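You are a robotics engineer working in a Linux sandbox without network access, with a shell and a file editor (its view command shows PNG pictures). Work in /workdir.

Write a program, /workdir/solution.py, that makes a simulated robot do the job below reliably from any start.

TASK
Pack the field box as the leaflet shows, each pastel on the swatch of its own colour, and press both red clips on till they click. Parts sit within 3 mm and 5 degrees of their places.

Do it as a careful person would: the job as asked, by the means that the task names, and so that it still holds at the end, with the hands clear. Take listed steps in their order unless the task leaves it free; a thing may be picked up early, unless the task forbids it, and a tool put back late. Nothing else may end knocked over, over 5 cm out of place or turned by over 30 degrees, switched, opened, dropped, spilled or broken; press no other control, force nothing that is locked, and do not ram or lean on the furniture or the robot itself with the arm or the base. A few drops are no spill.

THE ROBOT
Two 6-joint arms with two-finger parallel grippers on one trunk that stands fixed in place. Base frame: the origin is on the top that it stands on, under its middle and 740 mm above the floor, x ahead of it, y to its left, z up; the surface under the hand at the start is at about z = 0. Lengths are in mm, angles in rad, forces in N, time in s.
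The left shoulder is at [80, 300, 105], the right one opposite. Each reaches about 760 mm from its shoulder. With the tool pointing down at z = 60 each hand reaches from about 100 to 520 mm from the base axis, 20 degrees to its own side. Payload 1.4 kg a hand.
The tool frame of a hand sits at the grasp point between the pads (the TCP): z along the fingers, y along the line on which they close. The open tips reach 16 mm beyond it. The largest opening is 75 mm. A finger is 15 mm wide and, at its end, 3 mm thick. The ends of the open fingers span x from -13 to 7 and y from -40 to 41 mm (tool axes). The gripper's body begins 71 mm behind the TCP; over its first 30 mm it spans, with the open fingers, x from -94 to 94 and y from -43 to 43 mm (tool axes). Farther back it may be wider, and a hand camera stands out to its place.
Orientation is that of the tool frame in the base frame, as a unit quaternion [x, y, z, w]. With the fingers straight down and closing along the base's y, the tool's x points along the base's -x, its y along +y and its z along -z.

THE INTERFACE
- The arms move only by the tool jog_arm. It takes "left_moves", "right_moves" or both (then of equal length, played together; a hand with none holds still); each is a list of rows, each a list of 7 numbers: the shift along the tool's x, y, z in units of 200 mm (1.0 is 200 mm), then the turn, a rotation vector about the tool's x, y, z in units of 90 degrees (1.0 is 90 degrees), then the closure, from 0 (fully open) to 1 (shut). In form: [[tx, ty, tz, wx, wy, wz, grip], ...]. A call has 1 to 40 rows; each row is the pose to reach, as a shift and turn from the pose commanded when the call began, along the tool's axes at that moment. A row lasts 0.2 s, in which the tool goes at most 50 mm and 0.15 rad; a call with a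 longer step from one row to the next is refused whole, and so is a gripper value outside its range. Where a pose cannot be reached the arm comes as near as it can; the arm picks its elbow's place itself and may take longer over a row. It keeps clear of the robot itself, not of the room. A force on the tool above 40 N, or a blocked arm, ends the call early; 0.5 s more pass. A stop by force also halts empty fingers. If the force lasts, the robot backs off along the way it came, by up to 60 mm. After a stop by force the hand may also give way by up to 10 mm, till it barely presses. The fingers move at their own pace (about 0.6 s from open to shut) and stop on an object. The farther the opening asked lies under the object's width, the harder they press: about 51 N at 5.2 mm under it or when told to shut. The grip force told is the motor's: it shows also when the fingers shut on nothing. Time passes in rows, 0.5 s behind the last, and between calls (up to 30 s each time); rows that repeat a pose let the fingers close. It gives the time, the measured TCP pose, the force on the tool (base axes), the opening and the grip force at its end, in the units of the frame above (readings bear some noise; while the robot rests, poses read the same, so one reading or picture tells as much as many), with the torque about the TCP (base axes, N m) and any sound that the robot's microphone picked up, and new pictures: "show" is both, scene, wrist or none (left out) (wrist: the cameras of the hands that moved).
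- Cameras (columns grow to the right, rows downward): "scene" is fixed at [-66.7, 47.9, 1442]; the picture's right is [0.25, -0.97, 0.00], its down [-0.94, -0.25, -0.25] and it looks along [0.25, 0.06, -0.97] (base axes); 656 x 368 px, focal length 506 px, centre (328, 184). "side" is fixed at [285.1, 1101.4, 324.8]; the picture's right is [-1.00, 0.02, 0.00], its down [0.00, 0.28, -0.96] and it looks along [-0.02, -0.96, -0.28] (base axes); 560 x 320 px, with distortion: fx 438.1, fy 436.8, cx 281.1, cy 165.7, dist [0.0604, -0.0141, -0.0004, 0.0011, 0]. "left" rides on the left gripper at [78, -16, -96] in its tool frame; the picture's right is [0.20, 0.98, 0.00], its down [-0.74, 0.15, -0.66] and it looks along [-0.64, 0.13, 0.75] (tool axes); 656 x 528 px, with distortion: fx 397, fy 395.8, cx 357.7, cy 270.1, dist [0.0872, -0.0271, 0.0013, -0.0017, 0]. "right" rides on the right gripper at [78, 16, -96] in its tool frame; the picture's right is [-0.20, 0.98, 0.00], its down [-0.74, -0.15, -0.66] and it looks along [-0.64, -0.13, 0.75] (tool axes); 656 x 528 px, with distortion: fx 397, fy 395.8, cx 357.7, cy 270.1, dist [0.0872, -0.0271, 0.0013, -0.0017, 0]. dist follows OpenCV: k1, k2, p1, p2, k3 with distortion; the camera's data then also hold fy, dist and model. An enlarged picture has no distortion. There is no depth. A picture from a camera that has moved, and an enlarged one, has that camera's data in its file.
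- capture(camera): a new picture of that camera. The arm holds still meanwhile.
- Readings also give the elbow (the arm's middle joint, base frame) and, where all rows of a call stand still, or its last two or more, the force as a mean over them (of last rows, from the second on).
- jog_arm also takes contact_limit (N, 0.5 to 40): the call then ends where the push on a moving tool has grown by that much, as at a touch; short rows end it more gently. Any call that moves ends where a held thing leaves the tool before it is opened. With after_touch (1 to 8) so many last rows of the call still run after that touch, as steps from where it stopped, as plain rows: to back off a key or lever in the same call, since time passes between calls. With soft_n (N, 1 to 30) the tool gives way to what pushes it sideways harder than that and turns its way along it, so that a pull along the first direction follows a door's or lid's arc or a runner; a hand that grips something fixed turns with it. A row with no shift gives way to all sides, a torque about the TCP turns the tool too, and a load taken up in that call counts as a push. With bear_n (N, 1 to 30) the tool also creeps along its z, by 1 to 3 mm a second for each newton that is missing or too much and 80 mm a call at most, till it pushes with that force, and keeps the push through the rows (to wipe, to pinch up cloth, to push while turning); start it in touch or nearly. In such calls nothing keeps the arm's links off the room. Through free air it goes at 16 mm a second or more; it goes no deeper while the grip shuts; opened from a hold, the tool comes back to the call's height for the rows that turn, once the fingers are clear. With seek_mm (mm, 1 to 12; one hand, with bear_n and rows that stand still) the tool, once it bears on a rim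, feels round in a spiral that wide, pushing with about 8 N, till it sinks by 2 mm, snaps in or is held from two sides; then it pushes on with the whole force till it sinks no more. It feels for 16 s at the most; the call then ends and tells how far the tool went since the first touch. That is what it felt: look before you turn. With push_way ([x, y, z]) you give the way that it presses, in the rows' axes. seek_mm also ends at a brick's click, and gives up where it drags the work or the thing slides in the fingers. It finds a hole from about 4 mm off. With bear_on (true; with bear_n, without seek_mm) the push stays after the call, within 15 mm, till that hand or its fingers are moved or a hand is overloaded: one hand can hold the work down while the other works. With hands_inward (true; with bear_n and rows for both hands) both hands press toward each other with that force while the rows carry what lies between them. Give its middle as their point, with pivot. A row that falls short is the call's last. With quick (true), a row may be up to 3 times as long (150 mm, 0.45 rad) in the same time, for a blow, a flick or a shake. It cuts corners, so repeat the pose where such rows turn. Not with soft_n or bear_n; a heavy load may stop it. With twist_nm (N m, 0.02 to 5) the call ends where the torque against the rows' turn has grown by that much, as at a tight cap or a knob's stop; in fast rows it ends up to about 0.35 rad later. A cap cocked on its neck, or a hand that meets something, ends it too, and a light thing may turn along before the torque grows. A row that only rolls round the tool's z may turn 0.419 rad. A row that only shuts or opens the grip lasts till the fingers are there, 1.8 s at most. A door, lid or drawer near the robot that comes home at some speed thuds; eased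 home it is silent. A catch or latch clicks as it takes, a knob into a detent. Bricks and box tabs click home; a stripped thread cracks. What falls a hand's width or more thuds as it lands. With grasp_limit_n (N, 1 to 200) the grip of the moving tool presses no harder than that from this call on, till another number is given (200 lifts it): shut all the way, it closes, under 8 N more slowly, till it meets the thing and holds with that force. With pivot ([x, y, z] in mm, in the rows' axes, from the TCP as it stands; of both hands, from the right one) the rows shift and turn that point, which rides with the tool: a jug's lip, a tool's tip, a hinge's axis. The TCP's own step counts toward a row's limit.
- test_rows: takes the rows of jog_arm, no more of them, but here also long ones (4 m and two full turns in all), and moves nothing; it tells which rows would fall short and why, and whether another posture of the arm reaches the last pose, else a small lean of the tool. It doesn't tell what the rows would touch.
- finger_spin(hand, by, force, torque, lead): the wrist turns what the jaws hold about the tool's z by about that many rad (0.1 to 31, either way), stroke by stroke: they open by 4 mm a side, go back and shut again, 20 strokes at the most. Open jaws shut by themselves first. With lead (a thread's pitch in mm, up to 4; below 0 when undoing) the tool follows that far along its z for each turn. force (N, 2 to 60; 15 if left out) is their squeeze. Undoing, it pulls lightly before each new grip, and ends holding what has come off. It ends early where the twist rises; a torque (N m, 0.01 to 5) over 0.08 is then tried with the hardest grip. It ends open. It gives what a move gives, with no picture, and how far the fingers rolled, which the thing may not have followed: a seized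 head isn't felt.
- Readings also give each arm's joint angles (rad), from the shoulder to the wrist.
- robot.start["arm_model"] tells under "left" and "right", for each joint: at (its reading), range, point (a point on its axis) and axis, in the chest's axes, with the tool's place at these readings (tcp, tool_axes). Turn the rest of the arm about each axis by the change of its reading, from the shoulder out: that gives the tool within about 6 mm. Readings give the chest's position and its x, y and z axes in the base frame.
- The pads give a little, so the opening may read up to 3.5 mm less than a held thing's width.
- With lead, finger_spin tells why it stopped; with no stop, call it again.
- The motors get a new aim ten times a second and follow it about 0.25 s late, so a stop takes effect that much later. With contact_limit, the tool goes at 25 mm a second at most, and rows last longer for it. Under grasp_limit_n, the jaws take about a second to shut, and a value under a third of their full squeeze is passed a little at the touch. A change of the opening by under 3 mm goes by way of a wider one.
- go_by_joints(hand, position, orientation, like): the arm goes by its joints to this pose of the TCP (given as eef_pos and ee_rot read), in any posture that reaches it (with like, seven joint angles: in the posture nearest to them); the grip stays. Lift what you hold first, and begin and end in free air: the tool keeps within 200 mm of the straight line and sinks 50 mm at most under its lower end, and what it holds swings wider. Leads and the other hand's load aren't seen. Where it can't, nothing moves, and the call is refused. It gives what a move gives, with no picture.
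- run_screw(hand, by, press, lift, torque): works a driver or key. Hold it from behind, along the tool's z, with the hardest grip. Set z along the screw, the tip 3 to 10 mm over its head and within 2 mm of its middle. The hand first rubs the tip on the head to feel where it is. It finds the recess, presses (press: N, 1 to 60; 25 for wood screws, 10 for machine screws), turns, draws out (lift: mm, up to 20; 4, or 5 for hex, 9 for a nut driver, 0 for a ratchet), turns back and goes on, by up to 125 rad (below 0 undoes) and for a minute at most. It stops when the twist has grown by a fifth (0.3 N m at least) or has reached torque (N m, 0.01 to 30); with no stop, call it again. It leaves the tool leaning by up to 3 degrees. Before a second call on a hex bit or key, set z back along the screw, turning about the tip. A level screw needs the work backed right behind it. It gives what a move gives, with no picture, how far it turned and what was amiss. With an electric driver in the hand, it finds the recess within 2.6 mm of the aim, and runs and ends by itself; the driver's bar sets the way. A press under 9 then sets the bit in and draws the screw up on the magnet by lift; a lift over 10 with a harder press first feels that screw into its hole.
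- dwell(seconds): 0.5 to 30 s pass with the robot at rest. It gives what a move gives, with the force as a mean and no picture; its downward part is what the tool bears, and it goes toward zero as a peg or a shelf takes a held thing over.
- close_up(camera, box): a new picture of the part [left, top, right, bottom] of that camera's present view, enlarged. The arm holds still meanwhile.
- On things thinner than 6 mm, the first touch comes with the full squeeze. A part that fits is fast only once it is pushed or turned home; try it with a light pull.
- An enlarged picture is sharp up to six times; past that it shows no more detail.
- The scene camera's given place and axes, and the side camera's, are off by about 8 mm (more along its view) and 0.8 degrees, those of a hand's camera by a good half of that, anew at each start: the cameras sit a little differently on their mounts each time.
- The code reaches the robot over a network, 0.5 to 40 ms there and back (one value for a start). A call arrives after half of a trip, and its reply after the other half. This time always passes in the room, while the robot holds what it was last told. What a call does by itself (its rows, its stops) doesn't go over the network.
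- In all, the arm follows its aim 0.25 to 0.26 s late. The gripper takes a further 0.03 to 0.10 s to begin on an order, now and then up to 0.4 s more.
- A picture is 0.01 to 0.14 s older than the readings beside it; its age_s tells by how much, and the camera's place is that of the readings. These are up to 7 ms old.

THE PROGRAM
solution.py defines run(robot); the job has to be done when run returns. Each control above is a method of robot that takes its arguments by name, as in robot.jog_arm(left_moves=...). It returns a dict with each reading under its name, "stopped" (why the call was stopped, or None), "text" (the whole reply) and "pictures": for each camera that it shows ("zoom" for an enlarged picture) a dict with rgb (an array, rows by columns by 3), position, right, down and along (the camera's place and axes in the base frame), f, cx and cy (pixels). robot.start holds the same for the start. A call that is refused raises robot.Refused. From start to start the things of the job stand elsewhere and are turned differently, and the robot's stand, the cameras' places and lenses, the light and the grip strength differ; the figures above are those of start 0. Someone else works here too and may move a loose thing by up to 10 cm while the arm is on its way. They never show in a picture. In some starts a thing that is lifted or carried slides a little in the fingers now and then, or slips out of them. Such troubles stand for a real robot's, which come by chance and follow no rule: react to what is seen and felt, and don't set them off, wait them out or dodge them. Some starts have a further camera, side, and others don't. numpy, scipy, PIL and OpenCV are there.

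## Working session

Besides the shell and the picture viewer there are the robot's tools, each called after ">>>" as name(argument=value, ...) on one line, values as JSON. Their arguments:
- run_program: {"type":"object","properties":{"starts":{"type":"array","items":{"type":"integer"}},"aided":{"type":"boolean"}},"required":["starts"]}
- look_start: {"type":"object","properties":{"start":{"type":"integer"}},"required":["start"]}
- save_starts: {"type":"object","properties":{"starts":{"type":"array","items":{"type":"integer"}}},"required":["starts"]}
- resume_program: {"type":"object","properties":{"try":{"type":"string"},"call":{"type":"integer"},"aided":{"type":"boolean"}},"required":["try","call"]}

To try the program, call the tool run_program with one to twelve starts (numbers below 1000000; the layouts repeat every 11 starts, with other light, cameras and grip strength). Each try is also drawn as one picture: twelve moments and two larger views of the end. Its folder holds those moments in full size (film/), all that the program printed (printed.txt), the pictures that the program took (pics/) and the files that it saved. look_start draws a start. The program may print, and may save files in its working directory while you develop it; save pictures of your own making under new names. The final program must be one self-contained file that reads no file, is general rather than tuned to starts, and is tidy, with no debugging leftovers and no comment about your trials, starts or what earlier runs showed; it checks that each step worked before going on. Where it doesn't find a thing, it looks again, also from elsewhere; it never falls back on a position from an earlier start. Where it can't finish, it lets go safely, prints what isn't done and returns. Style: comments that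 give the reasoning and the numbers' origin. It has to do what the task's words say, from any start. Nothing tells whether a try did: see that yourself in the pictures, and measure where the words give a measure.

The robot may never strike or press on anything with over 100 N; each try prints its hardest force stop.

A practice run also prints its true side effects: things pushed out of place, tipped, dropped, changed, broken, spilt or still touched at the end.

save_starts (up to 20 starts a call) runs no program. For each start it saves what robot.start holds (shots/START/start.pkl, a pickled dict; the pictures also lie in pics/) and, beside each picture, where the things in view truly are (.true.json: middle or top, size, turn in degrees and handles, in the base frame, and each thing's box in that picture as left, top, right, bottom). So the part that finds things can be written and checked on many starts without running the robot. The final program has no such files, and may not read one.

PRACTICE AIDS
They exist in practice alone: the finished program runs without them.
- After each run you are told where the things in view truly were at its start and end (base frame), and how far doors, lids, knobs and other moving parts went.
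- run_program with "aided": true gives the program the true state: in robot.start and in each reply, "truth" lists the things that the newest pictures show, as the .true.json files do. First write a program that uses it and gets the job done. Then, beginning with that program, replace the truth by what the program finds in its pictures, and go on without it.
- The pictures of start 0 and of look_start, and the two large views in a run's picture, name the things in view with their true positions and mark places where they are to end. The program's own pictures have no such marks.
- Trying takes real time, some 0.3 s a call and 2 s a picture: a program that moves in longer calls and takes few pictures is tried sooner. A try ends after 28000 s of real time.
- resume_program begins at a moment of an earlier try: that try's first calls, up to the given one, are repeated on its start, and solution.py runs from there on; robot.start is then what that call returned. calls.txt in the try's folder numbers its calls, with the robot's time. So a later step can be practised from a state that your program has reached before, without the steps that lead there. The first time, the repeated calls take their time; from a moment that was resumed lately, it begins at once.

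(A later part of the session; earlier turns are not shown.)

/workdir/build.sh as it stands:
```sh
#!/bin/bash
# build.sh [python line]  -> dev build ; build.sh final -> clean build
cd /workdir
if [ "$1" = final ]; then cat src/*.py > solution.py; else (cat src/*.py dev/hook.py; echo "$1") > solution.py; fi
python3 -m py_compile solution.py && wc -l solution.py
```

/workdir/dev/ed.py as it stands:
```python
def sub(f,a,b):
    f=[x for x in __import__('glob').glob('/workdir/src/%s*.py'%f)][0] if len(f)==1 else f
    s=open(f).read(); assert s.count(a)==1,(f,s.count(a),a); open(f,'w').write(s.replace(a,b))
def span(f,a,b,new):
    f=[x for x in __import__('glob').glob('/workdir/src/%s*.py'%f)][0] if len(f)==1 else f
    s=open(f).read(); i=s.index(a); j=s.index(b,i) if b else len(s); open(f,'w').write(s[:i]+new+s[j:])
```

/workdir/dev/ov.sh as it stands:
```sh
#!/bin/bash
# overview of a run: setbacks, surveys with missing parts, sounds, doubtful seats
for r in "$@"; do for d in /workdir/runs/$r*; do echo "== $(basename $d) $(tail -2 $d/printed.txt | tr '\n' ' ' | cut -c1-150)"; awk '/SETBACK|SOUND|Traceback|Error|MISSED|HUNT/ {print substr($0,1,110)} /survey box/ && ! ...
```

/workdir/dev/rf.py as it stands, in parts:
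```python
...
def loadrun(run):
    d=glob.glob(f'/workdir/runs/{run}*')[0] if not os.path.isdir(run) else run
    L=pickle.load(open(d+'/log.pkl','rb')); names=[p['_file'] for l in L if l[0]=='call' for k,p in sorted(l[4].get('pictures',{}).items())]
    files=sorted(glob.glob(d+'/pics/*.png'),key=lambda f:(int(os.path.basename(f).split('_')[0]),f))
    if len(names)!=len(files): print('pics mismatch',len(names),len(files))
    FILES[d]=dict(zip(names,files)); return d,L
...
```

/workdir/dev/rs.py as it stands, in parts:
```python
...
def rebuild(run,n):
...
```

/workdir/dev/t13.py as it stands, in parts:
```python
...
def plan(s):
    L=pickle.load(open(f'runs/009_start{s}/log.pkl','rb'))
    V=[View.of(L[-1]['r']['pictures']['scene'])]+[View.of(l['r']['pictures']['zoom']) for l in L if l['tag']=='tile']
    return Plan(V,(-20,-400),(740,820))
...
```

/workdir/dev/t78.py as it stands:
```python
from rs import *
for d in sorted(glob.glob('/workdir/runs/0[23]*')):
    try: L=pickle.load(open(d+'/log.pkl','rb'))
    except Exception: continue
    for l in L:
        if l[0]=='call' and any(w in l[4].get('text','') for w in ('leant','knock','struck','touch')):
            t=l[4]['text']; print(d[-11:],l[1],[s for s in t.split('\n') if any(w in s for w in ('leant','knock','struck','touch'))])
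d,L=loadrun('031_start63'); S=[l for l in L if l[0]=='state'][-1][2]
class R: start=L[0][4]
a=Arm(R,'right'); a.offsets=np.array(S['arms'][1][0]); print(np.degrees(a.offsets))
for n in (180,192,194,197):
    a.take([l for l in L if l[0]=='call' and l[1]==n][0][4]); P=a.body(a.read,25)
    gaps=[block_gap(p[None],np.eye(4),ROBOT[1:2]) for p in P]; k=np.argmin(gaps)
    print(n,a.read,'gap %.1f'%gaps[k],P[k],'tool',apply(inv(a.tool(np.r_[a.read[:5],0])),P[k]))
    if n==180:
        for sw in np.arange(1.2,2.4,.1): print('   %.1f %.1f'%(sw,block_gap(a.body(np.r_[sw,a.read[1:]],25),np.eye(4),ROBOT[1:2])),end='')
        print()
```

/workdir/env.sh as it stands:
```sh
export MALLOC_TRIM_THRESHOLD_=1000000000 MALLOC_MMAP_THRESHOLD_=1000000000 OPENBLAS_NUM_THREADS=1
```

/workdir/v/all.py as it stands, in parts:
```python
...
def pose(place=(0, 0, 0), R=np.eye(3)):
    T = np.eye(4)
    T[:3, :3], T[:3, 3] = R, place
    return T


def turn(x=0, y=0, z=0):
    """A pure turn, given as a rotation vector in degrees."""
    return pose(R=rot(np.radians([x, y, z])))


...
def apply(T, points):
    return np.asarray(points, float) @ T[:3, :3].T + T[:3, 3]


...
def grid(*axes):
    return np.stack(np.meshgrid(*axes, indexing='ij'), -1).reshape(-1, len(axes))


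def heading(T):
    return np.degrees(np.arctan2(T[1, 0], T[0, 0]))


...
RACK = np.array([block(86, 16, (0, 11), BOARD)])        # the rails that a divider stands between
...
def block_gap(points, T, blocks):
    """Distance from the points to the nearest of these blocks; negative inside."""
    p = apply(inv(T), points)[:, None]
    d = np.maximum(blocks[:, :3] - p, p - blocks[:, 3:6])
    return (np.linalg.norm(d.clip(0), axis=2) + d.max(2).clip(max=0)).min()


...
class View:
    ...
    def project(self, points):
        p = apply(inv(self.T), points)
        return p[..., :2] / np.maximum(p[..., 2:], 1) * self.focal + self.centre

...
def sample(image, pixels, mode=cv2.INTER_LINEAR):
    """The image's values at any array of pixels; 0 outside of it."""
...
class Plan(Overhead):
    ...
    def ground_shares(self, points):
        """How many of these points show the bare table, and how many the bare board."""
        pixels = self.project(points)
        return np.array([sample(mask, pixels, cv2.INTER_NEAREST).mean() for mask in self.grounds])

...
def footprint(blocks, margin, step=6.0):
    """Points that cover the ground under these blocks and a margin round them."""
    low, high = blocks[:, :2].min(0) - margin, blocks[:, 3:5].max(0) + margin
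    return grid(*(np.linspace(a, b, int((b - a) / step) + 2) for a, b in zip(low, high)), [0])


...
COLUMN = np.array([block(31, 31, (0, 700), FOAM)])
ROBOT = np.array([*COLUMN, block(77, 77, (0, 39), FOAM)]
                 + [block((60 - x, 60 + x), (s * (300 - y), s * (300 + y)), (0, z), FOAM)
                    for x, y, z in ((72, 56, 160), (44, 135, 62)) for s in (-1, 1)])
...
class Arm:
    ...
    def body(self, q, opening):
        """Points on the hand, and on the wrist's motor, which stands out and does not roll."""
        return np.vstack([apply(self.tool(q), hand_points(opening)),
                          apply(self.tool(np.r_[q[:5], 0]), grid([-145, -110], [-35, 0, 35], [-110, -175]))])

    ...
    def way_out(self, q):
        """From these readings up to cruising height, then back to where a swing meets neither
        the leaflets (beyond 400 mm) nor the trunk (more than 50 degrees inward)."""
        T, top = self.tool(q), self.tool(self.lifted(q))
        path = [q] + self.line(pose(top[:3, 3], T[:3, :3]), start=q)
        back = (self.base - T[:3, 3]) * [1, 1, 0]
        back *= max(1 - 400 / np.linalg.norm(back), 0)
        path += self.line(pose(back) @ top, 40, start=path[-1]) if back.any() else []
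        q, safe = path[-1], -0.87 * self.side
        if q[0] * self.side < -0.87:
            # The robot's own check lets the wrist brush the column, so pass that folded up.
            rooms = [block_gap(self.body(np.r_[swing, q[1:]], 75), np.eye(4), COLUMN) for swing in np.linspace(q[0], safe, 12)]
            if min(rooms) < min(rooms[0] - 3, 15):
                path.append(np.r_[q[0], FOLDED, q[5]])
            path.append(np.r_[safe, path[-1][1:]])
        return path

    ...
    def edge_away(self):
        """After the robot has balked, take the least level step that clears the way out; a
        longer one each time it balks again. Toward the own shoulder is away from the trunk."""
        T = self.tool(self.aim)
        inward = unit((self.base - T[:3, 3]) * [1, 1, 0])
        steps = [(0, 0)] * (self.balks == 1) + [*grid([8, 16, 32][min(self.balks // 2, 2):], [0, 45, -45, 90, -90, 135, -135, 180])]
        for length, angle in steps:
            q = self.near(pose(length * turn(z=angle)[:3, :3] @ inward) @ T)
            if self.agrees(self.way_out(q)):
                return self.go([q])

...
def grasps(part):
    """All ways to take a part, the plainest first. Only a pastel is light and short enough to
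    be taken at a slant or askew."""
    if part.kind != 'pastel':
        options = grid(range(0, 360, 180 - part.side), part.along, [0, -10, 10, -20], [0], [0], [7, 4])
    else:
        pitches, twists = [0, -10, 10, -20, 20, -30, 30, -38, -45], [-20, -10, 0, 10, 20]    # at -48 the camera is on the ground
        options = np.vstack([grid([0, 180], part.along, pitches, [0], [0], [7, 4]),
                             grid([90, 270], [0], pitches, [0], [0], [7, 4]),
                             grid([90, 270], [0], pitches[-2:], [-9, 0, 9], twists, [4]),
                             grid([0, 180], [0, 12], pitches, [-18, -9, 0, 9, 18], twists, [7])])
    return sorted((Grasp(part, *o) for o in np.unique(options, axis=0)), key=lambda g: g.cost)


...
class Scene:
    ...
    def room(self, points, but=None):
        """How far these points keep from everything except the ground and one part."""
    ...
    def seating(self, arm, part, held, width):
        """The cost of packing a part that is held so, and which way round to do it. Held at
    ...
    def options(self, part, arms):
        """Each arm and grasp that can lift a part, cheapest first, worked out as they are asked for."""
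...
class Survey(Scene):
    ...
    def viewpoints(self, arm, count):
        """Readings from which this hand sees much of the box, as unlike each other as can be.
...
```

```bash
cd /workdir/dev; . ../env.sh; ./ov.sh 033; python3 t78.py 2>&1 | grep "^03[23]"; grep -H "pitch -4" ../runs/033*/trace.txt | cut -c1-150; grep -l "_resume" *.py *.sh; grep -n "stopped: out" -B12 -A6 ../runs/033_start67/trace.txt | cut -c1-170
```

```text
== 033_start62 All is packed, and both clips have clicked. calls 377 real 1028 cpu 114 
[190] MISSED green pastel 1.2 7.3
[192] MISSED green pastel 1.6 8.3
[353] SOUND pop
== 033_start64 All is packed, and both clips have clicked. calls 415 real 1045 cpu 125 
[274] SETBACK the white pastel is not where it was
== 033_start65 All is packed, and both clips have clicked. calls 419 real 1121 cpu 126 
[215] MISSED green pastel 2.5 8.3
[234] MISSED black pastel 1.1 8.1
[236] MISSED black pastel 1.3 8.9
[239] MISSED black pastel 1.1 9.0
== 033_start66 All is packed, and both clips have clicked. calls 423 real 1074 cpu 121 
== 033_start67 All is packed, and both clips have clicked. calls 422 real 1090 cpu 143 
[103] SETBACK the red pastel is not where it was
[175] SETBACK the left arm was stopped: out of reach
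[278] SEATED brown pastel 2.2
== 033_start68 All is packed, and both clips have clicked. calls 419 real 1120 cpu 134 
[225] MISSED teal pastel 3.3 8.3
[228] MISSED teal pastel 3.7 8.2
== 033_start69 All is packed, and both clips have clicked. calls 421 real 1135 cpu 126 
[235] MISSED black pastel 1.1 11.1
[238] MISSED black pastel 1.5 8.5
[240] MISSED black pastel 1.2 8.2
[396] SOUND pop
== 033_start70 All is packed, and both clips have clicked. calls 438 real 1115 cpu 132 
[218] SETBACK the green pastel is not where it was
[298] MISSED white pastel 1.4 6.2
[300] MISSED white pastel 1.8 6.2
[302] MISSED white pastel 1.5 6.4
== 033_start71 All is packed, and both clips have clicked. calls 422 real 1101 cpu 136 
[176] SETBACK the teal pastel is not where it was
[380] SOUND pop
== 033_start72 All is packed, and both clips have clicked. calls 401 real 1038 cpu 119 
== 033_start73 All is packed, and both clips have clicked. calls 394 real 1039 cpu 118 
[242] MISSED grey pastel 5.6 11.0
== 033_start85 All is packed, and both clips have clicked. calls 453 real 1153 cpu 129 
[327] MISSED white pastel 4.2 8.2
[377] SEATED cover 2 2.0
../runs/033_start67/trace.txt:[128] CHOOSE orange pastel right at [653. -86.   1.] side 180 pitch -45 cost 20.7 open 37 room 8.8
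hook.py
solution_019.py
312-[170]   fit see_box<inspect sup 0.68 n598 d (-1.1 -2.1 3.7 | -0.1 0.5 0.1) sd (0.1 0.2 0.3 | 0.3 0.2 0.1) t0.2
313-[170]   fit see_box<inspect sup 0.69 n597 d (-1.2 -2.1 -0.2 | -0.2 0.5 0.1) sd (0.1 0.2 0.3 | 0.3 0.2 0.1) t0.2
314-[170]   fit see_box<inspect sup 0.69 n596 d (-1.2 -2.2 -4.1 | -0.2 0.5 0.1) sd (0.1 0.2 0.3 | 0.3 0.1 0.1) t0.2
315-[170]   fit inspect<insert sup 0.96 n50 d (0.2 -0.4 0.4 | -0.3 0.1 -0.1) sd (0.2 0.4 0.6 | 0.8 0.5 0.4) t0.0
316-[170]   fit inspect<insert sup 0.98 n50 d (0.2 -1.3 -0.3 | -2.1 1.1 -0.6) sd (0.5 0.7 1.1 | 1.5 1.9 0.9) t0.0
317-[170] SEATED yellow pastel 0.6
318-[170] PACK purple pastel
319-[171] CHOOSE purple pastel left at [182. 162.   2.] side 0 pitch -10 cost 0.7 open 31 room 2.0
320-[172] l approach<pick n20 at [182. 163.  87.] err (0.8 -0.5 0.6 | 0.2 0.1 0.0) F [-0. -1.  1.] w36.7 t492
321-[172]   fit sight<approach sup 1.00 n75 d (-2.5 0.5 0.1 | 1.2 -0.5 -0.2) sd (0.7 0.2 1.1 | 0.8 0.9 0.3) t0.0
322-[173] l close_in<pick n10 at [180. 168.  40.] err (-0.7 1.3 -1.1 | 0.0 0.0 -0.1) F [ 0.  1. -0.] w31.3 t494
323-[173]   fit sight<close_in sup 0.93 n74 d (-0.7 -0.2 0.0 | -0.1 0.1 0.1) sd (0.9 0.2 0.9 | 0.8 0.8 0.4) t0.0
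324:[175] SETBACK the left arm was stopped: out of reach
325-[175] l close_in<pick n11 at [182. 166.  32.] err (0.8 -1.1 7.0 | -0.1 -0.0 0.0) F [-2.  2. -1.] w31.3 t496
326-[175] EDGE left 1
327-[177] l edge_away<recover n2 at [182. 166.  34.] err (0.2 -0.4 1.1 | -0.2 -0.1 0.2) F [ 1. -0. -1.] w31.3 t497
328-[179] l rest<survey n41 at [-145.  543.  174.] err (1.3 1.1 1.1 | 0.4 0.3 -0.1) F [0. 0. 0.] w31.3 t507
329-[186] survey box [302.8 193.6   8.1] -91.5 missing []
330-[186] PACK purple pastel
```

```bash
cd /workdir/dev; . ../env.sh; cat > t91.py <<'E'
from rs import *
from multiprocessing import Pool
run='033_start66'
d,L=loadrun(run); n=[l[1] for l in L if l[0]=='state'][0]
j,by=rebuild(run,n); T0={p.name:p.T for p in j.parts}
def one(k):
    rng=np.random.default_rng(k)
    for _ in range(1000):
        an,r=rng.uniform(0,6.283),160*rng.uniform()**.5
        j.box=pose((297+r*np.cos(an),200+r*np.sin(an),8))@turn(z=rng.uniform(0,360))
        pts=apply(j.box,grid(np.linspace(-144,144,15),np.linspace(-88,88,9),[10]))
        if block_gap(pts,np.eye(4),ROBOT)>10 and min(block_gap(pts,T,RACK) for T in j.racks)>5 and pts[:,0].max()<515: break
    for p in j.parts:
        p.packed=False; p.T=T0[p.name]
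        if p.kind!='divider' and block_gap(pts,p.T,p.blocks)<10: p.T=None
    v=[len(j.viewpoints(a,4)) for a in j.arms]; bad=[]
    for p in j.parts:
        c=min(j.seating(a,p,gr.held,gr.width)[0] for gr in j.grasps[p.kind][:12] if gr.cost<3 for a in j.arms)
        if c>10: bad.append((p.name,round(c,1)))
        p.packed=True; p.T=None
    return j.box[:2,3].round(),round(heading(j.box)),v,bad
with Pool(2) as P:
    for r in P.map(one,range(40),1): print(*r)
E
time timeout 560 python3 t91.py
```

```text
[276.  86.] 112 [4, 4] []
[321. 278.] -90 [4, 4] []
[253. 348.] -78 [4, 4] []
[234. 208.] -96 [4, 4] []
[254. 198.] -108 [4, 4] []
[233.  65.] 82 [4, 4] []
[255. 118.] -115 [4, 4] []
[242. 174.] 69 [4, 4] []
[238. 153.] 48 [4, 4] []
[255. 331.] 101 [4, 4] []
[231. 152.] 54 [4, 4] []
[302. 347.] -93 [4, 4] []
[296. 356.] 68 [4, 4] []
[257.  48.] -105 [4, 4] []
[272. 327.] -113 [4, 4] []
[246.  65.] 124 [4, 4] []
[268. 147.] 72 [4, 4] []
[209. 120.] -102 [4, 4] []
[274. 130.] 81 [4, 4] []
[246. 186.] 60 [4, 4] []
[307. 134.] -91 [4, 4] []
[265. 136.] -118 [4, 4] []
[255.  58.] -99 [4, 4] []
[294. 326.] -85 [4, 4] []
[304. 247.] -85 [4, 4] []
[243. 152.] -118 [4, 4] []
[305. 325.] 92 [4, 4] []
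[249. 153.] 51 [4, 4] []
[228. 102.] 69 [4, 4] []
[248. 301.] 98 [4, 4] []
[230. 156.] -128 [4, 4] []
[314. 295.] 89 [4, 4] []
[280. 325.] 92 [4, 4] []
[264. 313.] -104 [4, 4] []
[240. 117.] -145 [4, 4] []
[252. 177.] -116 [4, 4] []
[212.  71.] 78 [4, 4] []
[238. 154.] -132 [4, 4] []
[263. 113.] 102 [4, 4] []
[255. 314.] -75 [4, 4] []
real	1m8.742s
user	2m12.464s
sys	0m0.364s
```

```bash
cd /workdir; cat src/*.py > v/final.py; grep -n -i -E "start [0-9]|trial|tried|run [0-9]|earlier|so far|seldom|never|always|often|mostly|measured|found that|turned out" v/final.py | cut -c1-190; awk 'length>125' v/final.py | wc -l; python3 -m pyflakes v/final.py 2>&1 | head; sed -n 1,18p src/b_kit.py; sed -n 52,125p src/b_kit.py
```

```text
19:    """A step did not work; the scene is looked at anew and the step tried again."""
89:# its length. Sizes and colours (sRGB, on a face that looks up) were measured in close-ups.
178:        self.regrips = 0        # how often it has been set down again
179:        self.misses = 0         # how often it has failed to go in
737:    do from afar, since they repeat with the pockets. Random poses are tried, the best kept and
780:    """The colour of a patch and how mottled it is (1: as by grain), or None if it is mostly hidden.
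899:    # by a little more leave it on the mark instead. The signs keep the swing mostly level.
913:        self.balks = 0                  # how often in a row the robot has balked at its own body
1122:        with the hand open. The mount is off mostly along the view, so start at three depths."""
1216:        robot = block_gap(points, np.eye(4), ROBOT)     # nearly always clear at 8 mm, never at -22
1324:        measured them unless others fit clearly better."""
1365:        that their handles are not taken for pastels. The kit lies mostly to the left."""
1634:        shows it clearly, which a dark pastel between dark fingers seldom does."""
1656:        height and tilt are measured only where much of it is in view, and else kept."""
1884:        """Try a step so many times and tell whether it worked. After a setback nothing is tried
3
python3.13: No module named pyflakes
# ---------------------------------------------------------------- the kit
# Every part is a stack of blocks with its origin in the middle of its underside and x along
# its length. Sizes and colours (sRGB, on a face that looks up) were measured in close-ups.

WALNUT, FOAM, PAPER = (119, 91, 77), (87, 89, 95), (145, 133, 110)
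BRASS, PLYWOOD, LIME = (180, 140, 55), (185, 164, 127), (209, 190, 156)
LINING, CLIP_RED, FINGER_GREY = (38, 38, 40), (156, 62, 59), (52, 52, 52)
BOARD, BOARD_TOP = (170, 150, 116), 8           # the board that most of the kit lies on
PALETTE = {                                     # in the leaflet's order, bay after bay
    'pink': (212, 141, 173), 'red': (186, 50, 56), 'orange': (196, 114, 49),
    'yellow': (212, 186, 50), 'purple': (110, 65, 154), 'blue': (47, 83, 187),
    'teal': (41, 146, 151), 'green': (71, 138, 69), 'black': (41, 41, 44),
    'brown': (107, 70, 51), 'grey': (133, 134, 140), 'white': (218, 218, 215)}

BAY, ROW = 92, 33                               # pitch of the bays (x) and of the pockets (y)
FLOOR, SWATCH, FOAM_TOP, RIM = 8, 12.3, 19.8, 39.8      # heights in the box
POCKETS = grid([-BAY, 0, BAY], ROW * (np.arange(4) - 1.5))



def pastel_blocks(colour):
    return np.array([block(28, 8.5, (0, 17), colour, 1.5)])


BOX = box_blocks()
DIVIDER = np.array([block(78, 3, (0, 30), LIME, 0.4)])
COVER = np.array([block(73.9, 41.9, (0, 9), LINING, 1.5), block(74, 42, (6, 10), PLYWOOD, 0.5),
                  block(22, 7, (10, 28), WALNUT, 1.5)])
CLIP = np.array([block(88.3, 12, (16, 20), CLIP_RED, 0.8), block(25, 6, (20, 34), CLIP_RED, 1.5)]
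                + [block((s * 84.8, s * 88.3), 12, (0, 16), CLIP_RED) for s in (-1, 1)])
RACK = np.array([block(86, 16, (0, 11), BOARD)])        # the rails that a divider stands between
BOX_HULL = np.array([block(144, 84, (0, SWATCH), WALNUT)]       # coarse, for keeping clear
                    + [block((s * 134.8, s * 144), 84, (0, RIM), WALNUT) for s in (-1, 1)]
                    + [block(144, (s * 75, s * 86), (0, RIM), WALNUT) for s in (-1, 1)])


class Part:
    """A thing to be packed, what is known of it, and how it is handled.

    seat    its pose in the box when packed
    mark    the block whose top face it is searched by
    hold    the block that the fingers hold it by; `tip`: the fingertips' height on it
    along   how far from the middle it may be held, toward the end that the camera is on
    entry   how far above its seat it first meets the box
    """

    def __init__(self, kind, name, blocks, seat, mark, hold, tip, along, entry, force):
        self.kind, self.name, self.blocks, self.seat = kind, name, blocks, seat
        self.mark, self.hold, self.tip, self.along = blocks[mark], blocks[hold], tip, along
        self.entry, self.force = entry, force
        # Held by the ends of its handle, a cover or clip lies across the hand's picture, which
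        # then shows both of its ends and both walls. Held by the sides, only one end would show.
        self.side = 90 if kind in ('cover', 'clip') else 0
        self.T = None           # where it lies loose, if that is known
        self.last = None        # else where it was lost sight of
        self.absent = []        # where a hand has looked for it in vain
        self.origin = None      # where it lay when it was last taken up
        self.shunned = {}       # extra cost for each arm and side that has failed to take it there
        self.regrips = 0        # how often it has been set down again
        self.misses = 0         # how often it has failed to go in
        self.packed = False


KINDS = 'divider', 'pastel', 'cover', 'clip'     # the leaflet's four steps


def kit():
    """All parts in the leaflet's order."""
    def across(x, z):
        return pose((x, 0, z)) @ turn(z=90)
    # A divider is held off its middle so that the camera sees one end. A pastel is held by its
    # upper half, which stands out of the foam, and gently, being chalk.
    return ([Part('divider', f'divider {k + 1}', DIVIDER, across(x, FLOOR), 0, 0, 15, (24, 32), RIM - FLOOR, 30)
             for k, x in enumerate((-BAY / 2, BAY / 2))]
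            + [Part('pastel', f'{name} pastel', pastel_blocks(colour), pose((x, y, SWATCH)), 0, 0, 8,
                    (0, -9, 9, -17, 17), FOAM_TOP - SWATCH, 15)
               for (name, colour), (x, y) in zip(PALETTE.items(), POCKETS)]
            + [Part('cover', f'cover {k + 1}', COVER, across(x, RIM - 10), 2, 2, 13.5, (0,), 10, 30)
               for k, x in enumerate((-BAY, 0, BAY))]
            + [Part('clip', f'clip {k + 1}', CLIP, across(x, RIM - 16), 0, 1, 22.5, (0,), 16, 45)
               for k, x in enumerate((-BAY / 2, BAY / 2))])


def moved(blocks, T):
    """Blocks after a shift and quarter turns."""
    a, b = apply(T, blocks[:, :3]), apply(T, blocks[:, 3:6])
    return np.c_[np.minimum(a, b), np.maximum(a, b), blocks[:, 6:]]


def corners(blocks):
    return np.array([list(itertools.product(*zip(b[:3], b[3:6]))) for b in blocks])
```

```bash
cd /workdir/dev; . ../env.sh; cat > t92.py <<'E'
from rs import *
from multiprocessing import Pool
runs={}
for d in sorted(glob.glob('/workdir/runs/033*')): runs[int(d.split('start')[1])%11]=d
def one(k):
    d,L=loadrun(runs[k]); St=[l for l in L if l[0]=='state']
    n=[l[1] for l in St if sum(x[2] for x in l[2]['parts'])==14][0]
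    j,by=rebuild(runs[k],n); rng=np.random.default_rng(k); out=[]; tot=0; seen=[]
    for p in j.parts:
        if p.kind not in('cover','clip') or p.T is None: continue
        T0=p.T.copy(); got=0; seen.append((p.name,*T0[:2,3].round(),round(heading(T0))))
        for _ in range(200):
            if got>=6: break
            an,r=rng.uniform(0,6.283),rng.uniform(0,110)
            T=pose((r*np.cos(an),r*np.sin(an),0))@T0@turn(z=rng.uniform(0,360)); T=pose(T[:3,3])@turn(z=heading(T)); ar=apply(T,footprint(p.blocks,3))
            if j.room(ar*[1,1,0]+[0,0,15],p)<8 or j.plan.ground_shares(ar).sum()+sample(j.plan.known,j.plan.project(ar),cv2.INTER_NEAREST).mean()<.9: continue
            T[2,3]=8*(j.plan.ground_shares(ar)[1]>.3); got+=1; tot+=1; p.T=T
            o=next(j.options(p,j.arms),None)
            if o is None: out.append((k,p.name,T0[:2,3].round(),T[:2,3].round(),round(heading(T))))
        p.T=T0
    return tot,out,seen
with Pool(2) as P:
    R=P.map(one,sorted(runs),1)
print(sum(r[0] for r in R),sum(len(r[1]) for r in R))
for r in R:
    print([tuple(int(v) for v in s[1:]) for s in r[2] if s[0][:4]=='clip'])
    for x in r[1]: print('   ',*x)
E
time timeout 560 python3 t92.py
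```

```text
299 1
[(290, -174, 0), (360, 615, -5)]
[(282, 618, -52), (360, -173, -5)]
[(343, 660, -10), (292, -175, 0)]
[(303, -167, -178), (207, 644, -15)]
[(315, -181, -162), (245, 592, -152)]
[(365, 623, -47), (301, -170, 0)]
[(319, -171, 1), (233, 598, -25)]
[(284, 580, -12), (356, -196, -177)]
[(309, -173, -177), (361, 609, -32)]
[(372, 608, -46), (390, -124, -168)]
    9 clip 1 [372. 608.] [446. 682.] -160
[(302, -172, -179), (315, 601, -172)]
real	0m17.630s
user	0m28.787s
sys	0m2.856s
```

```bash
cd /workdir/dev; . ../env.sh; awk 'length>125 {print FILENAME": "$0}' ../src/*.py; cat > e93.py <<'E'
from ed import *
sub('f','''        robot = block_gap(points, np.eye(4), ROBOT)     # nearly always clear at 8 mm, never at -22
''','''        robot = block_gap(points, np.eye(4), ROBOT)     # coarse blocks: below 8 mm test_rows decides
''')
sub('f','''        pitches, twists = [0, -10, 10, -20, 20, -30, 30, -38, -45], [-20, -10, 0, 10, 20]    # at -48 the camera is on the ground
''','''        pitches = [0, -10, 10, -20, 20, -30, 30, -38, -45]      # at -48 the camera is on the ground
        twists = [-20, -10, 0, 10, 20]
''')
sub('e','''        steps = [(0, 0)] * (self.balks == 1) + [*grid([8, 16, 32][min(self.balks // 2, 2):], [0, 45, -45, 90, -90, 135, -135, 180])]
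        for length, angle in steps:
''','''        steps = grid([8, 16, 32][min(self.balks // 2, 2):], [0, 45, -45, 90, -90, 135, -135, 180])
        for length, angle in [(0, 0)] * (self.balks == 1) + list(steps):
''')
sub('e','''            rooms = [block_gap(self.body(np.r_[swing, q[1:]], 75), np.eye(4), COLUMN) for swing in np.linspace(q[0], safe, 12)]
''','''            rooms = [block_gap(self.body(np.r_[swing, q[1:]], 75), np.eye(4), COLUMN)
                     for swing in np.linspace(q[0], safe, 12)]
''')
E
PYTHONPATH=. python3 e93.py; cd ..; ./build.sh ""
```

```text
../src/e_arm.py:             rooms = [block_gap(self.body(np.r_[swing, q[1:]], 75), np.eye(4), COLUMN) for swing in np.linspace(q[0], safe, 12)]
../src/e_arm.py:         steps = [(0, 0)] * (self.balks == 1) + [*grid([8, 16, 32][min(self.balks // 2, 2):], [0, 45, -45, 90, -90, 135, -135, 180])]
../src/f_plan.py:         pitches, twists = [0, -10, 10, -20, 20, -30, 30, -38, -45], [-20, -10, 0, 10, 20]    # at -48 the camera is on the ground
2057 solution.py
```

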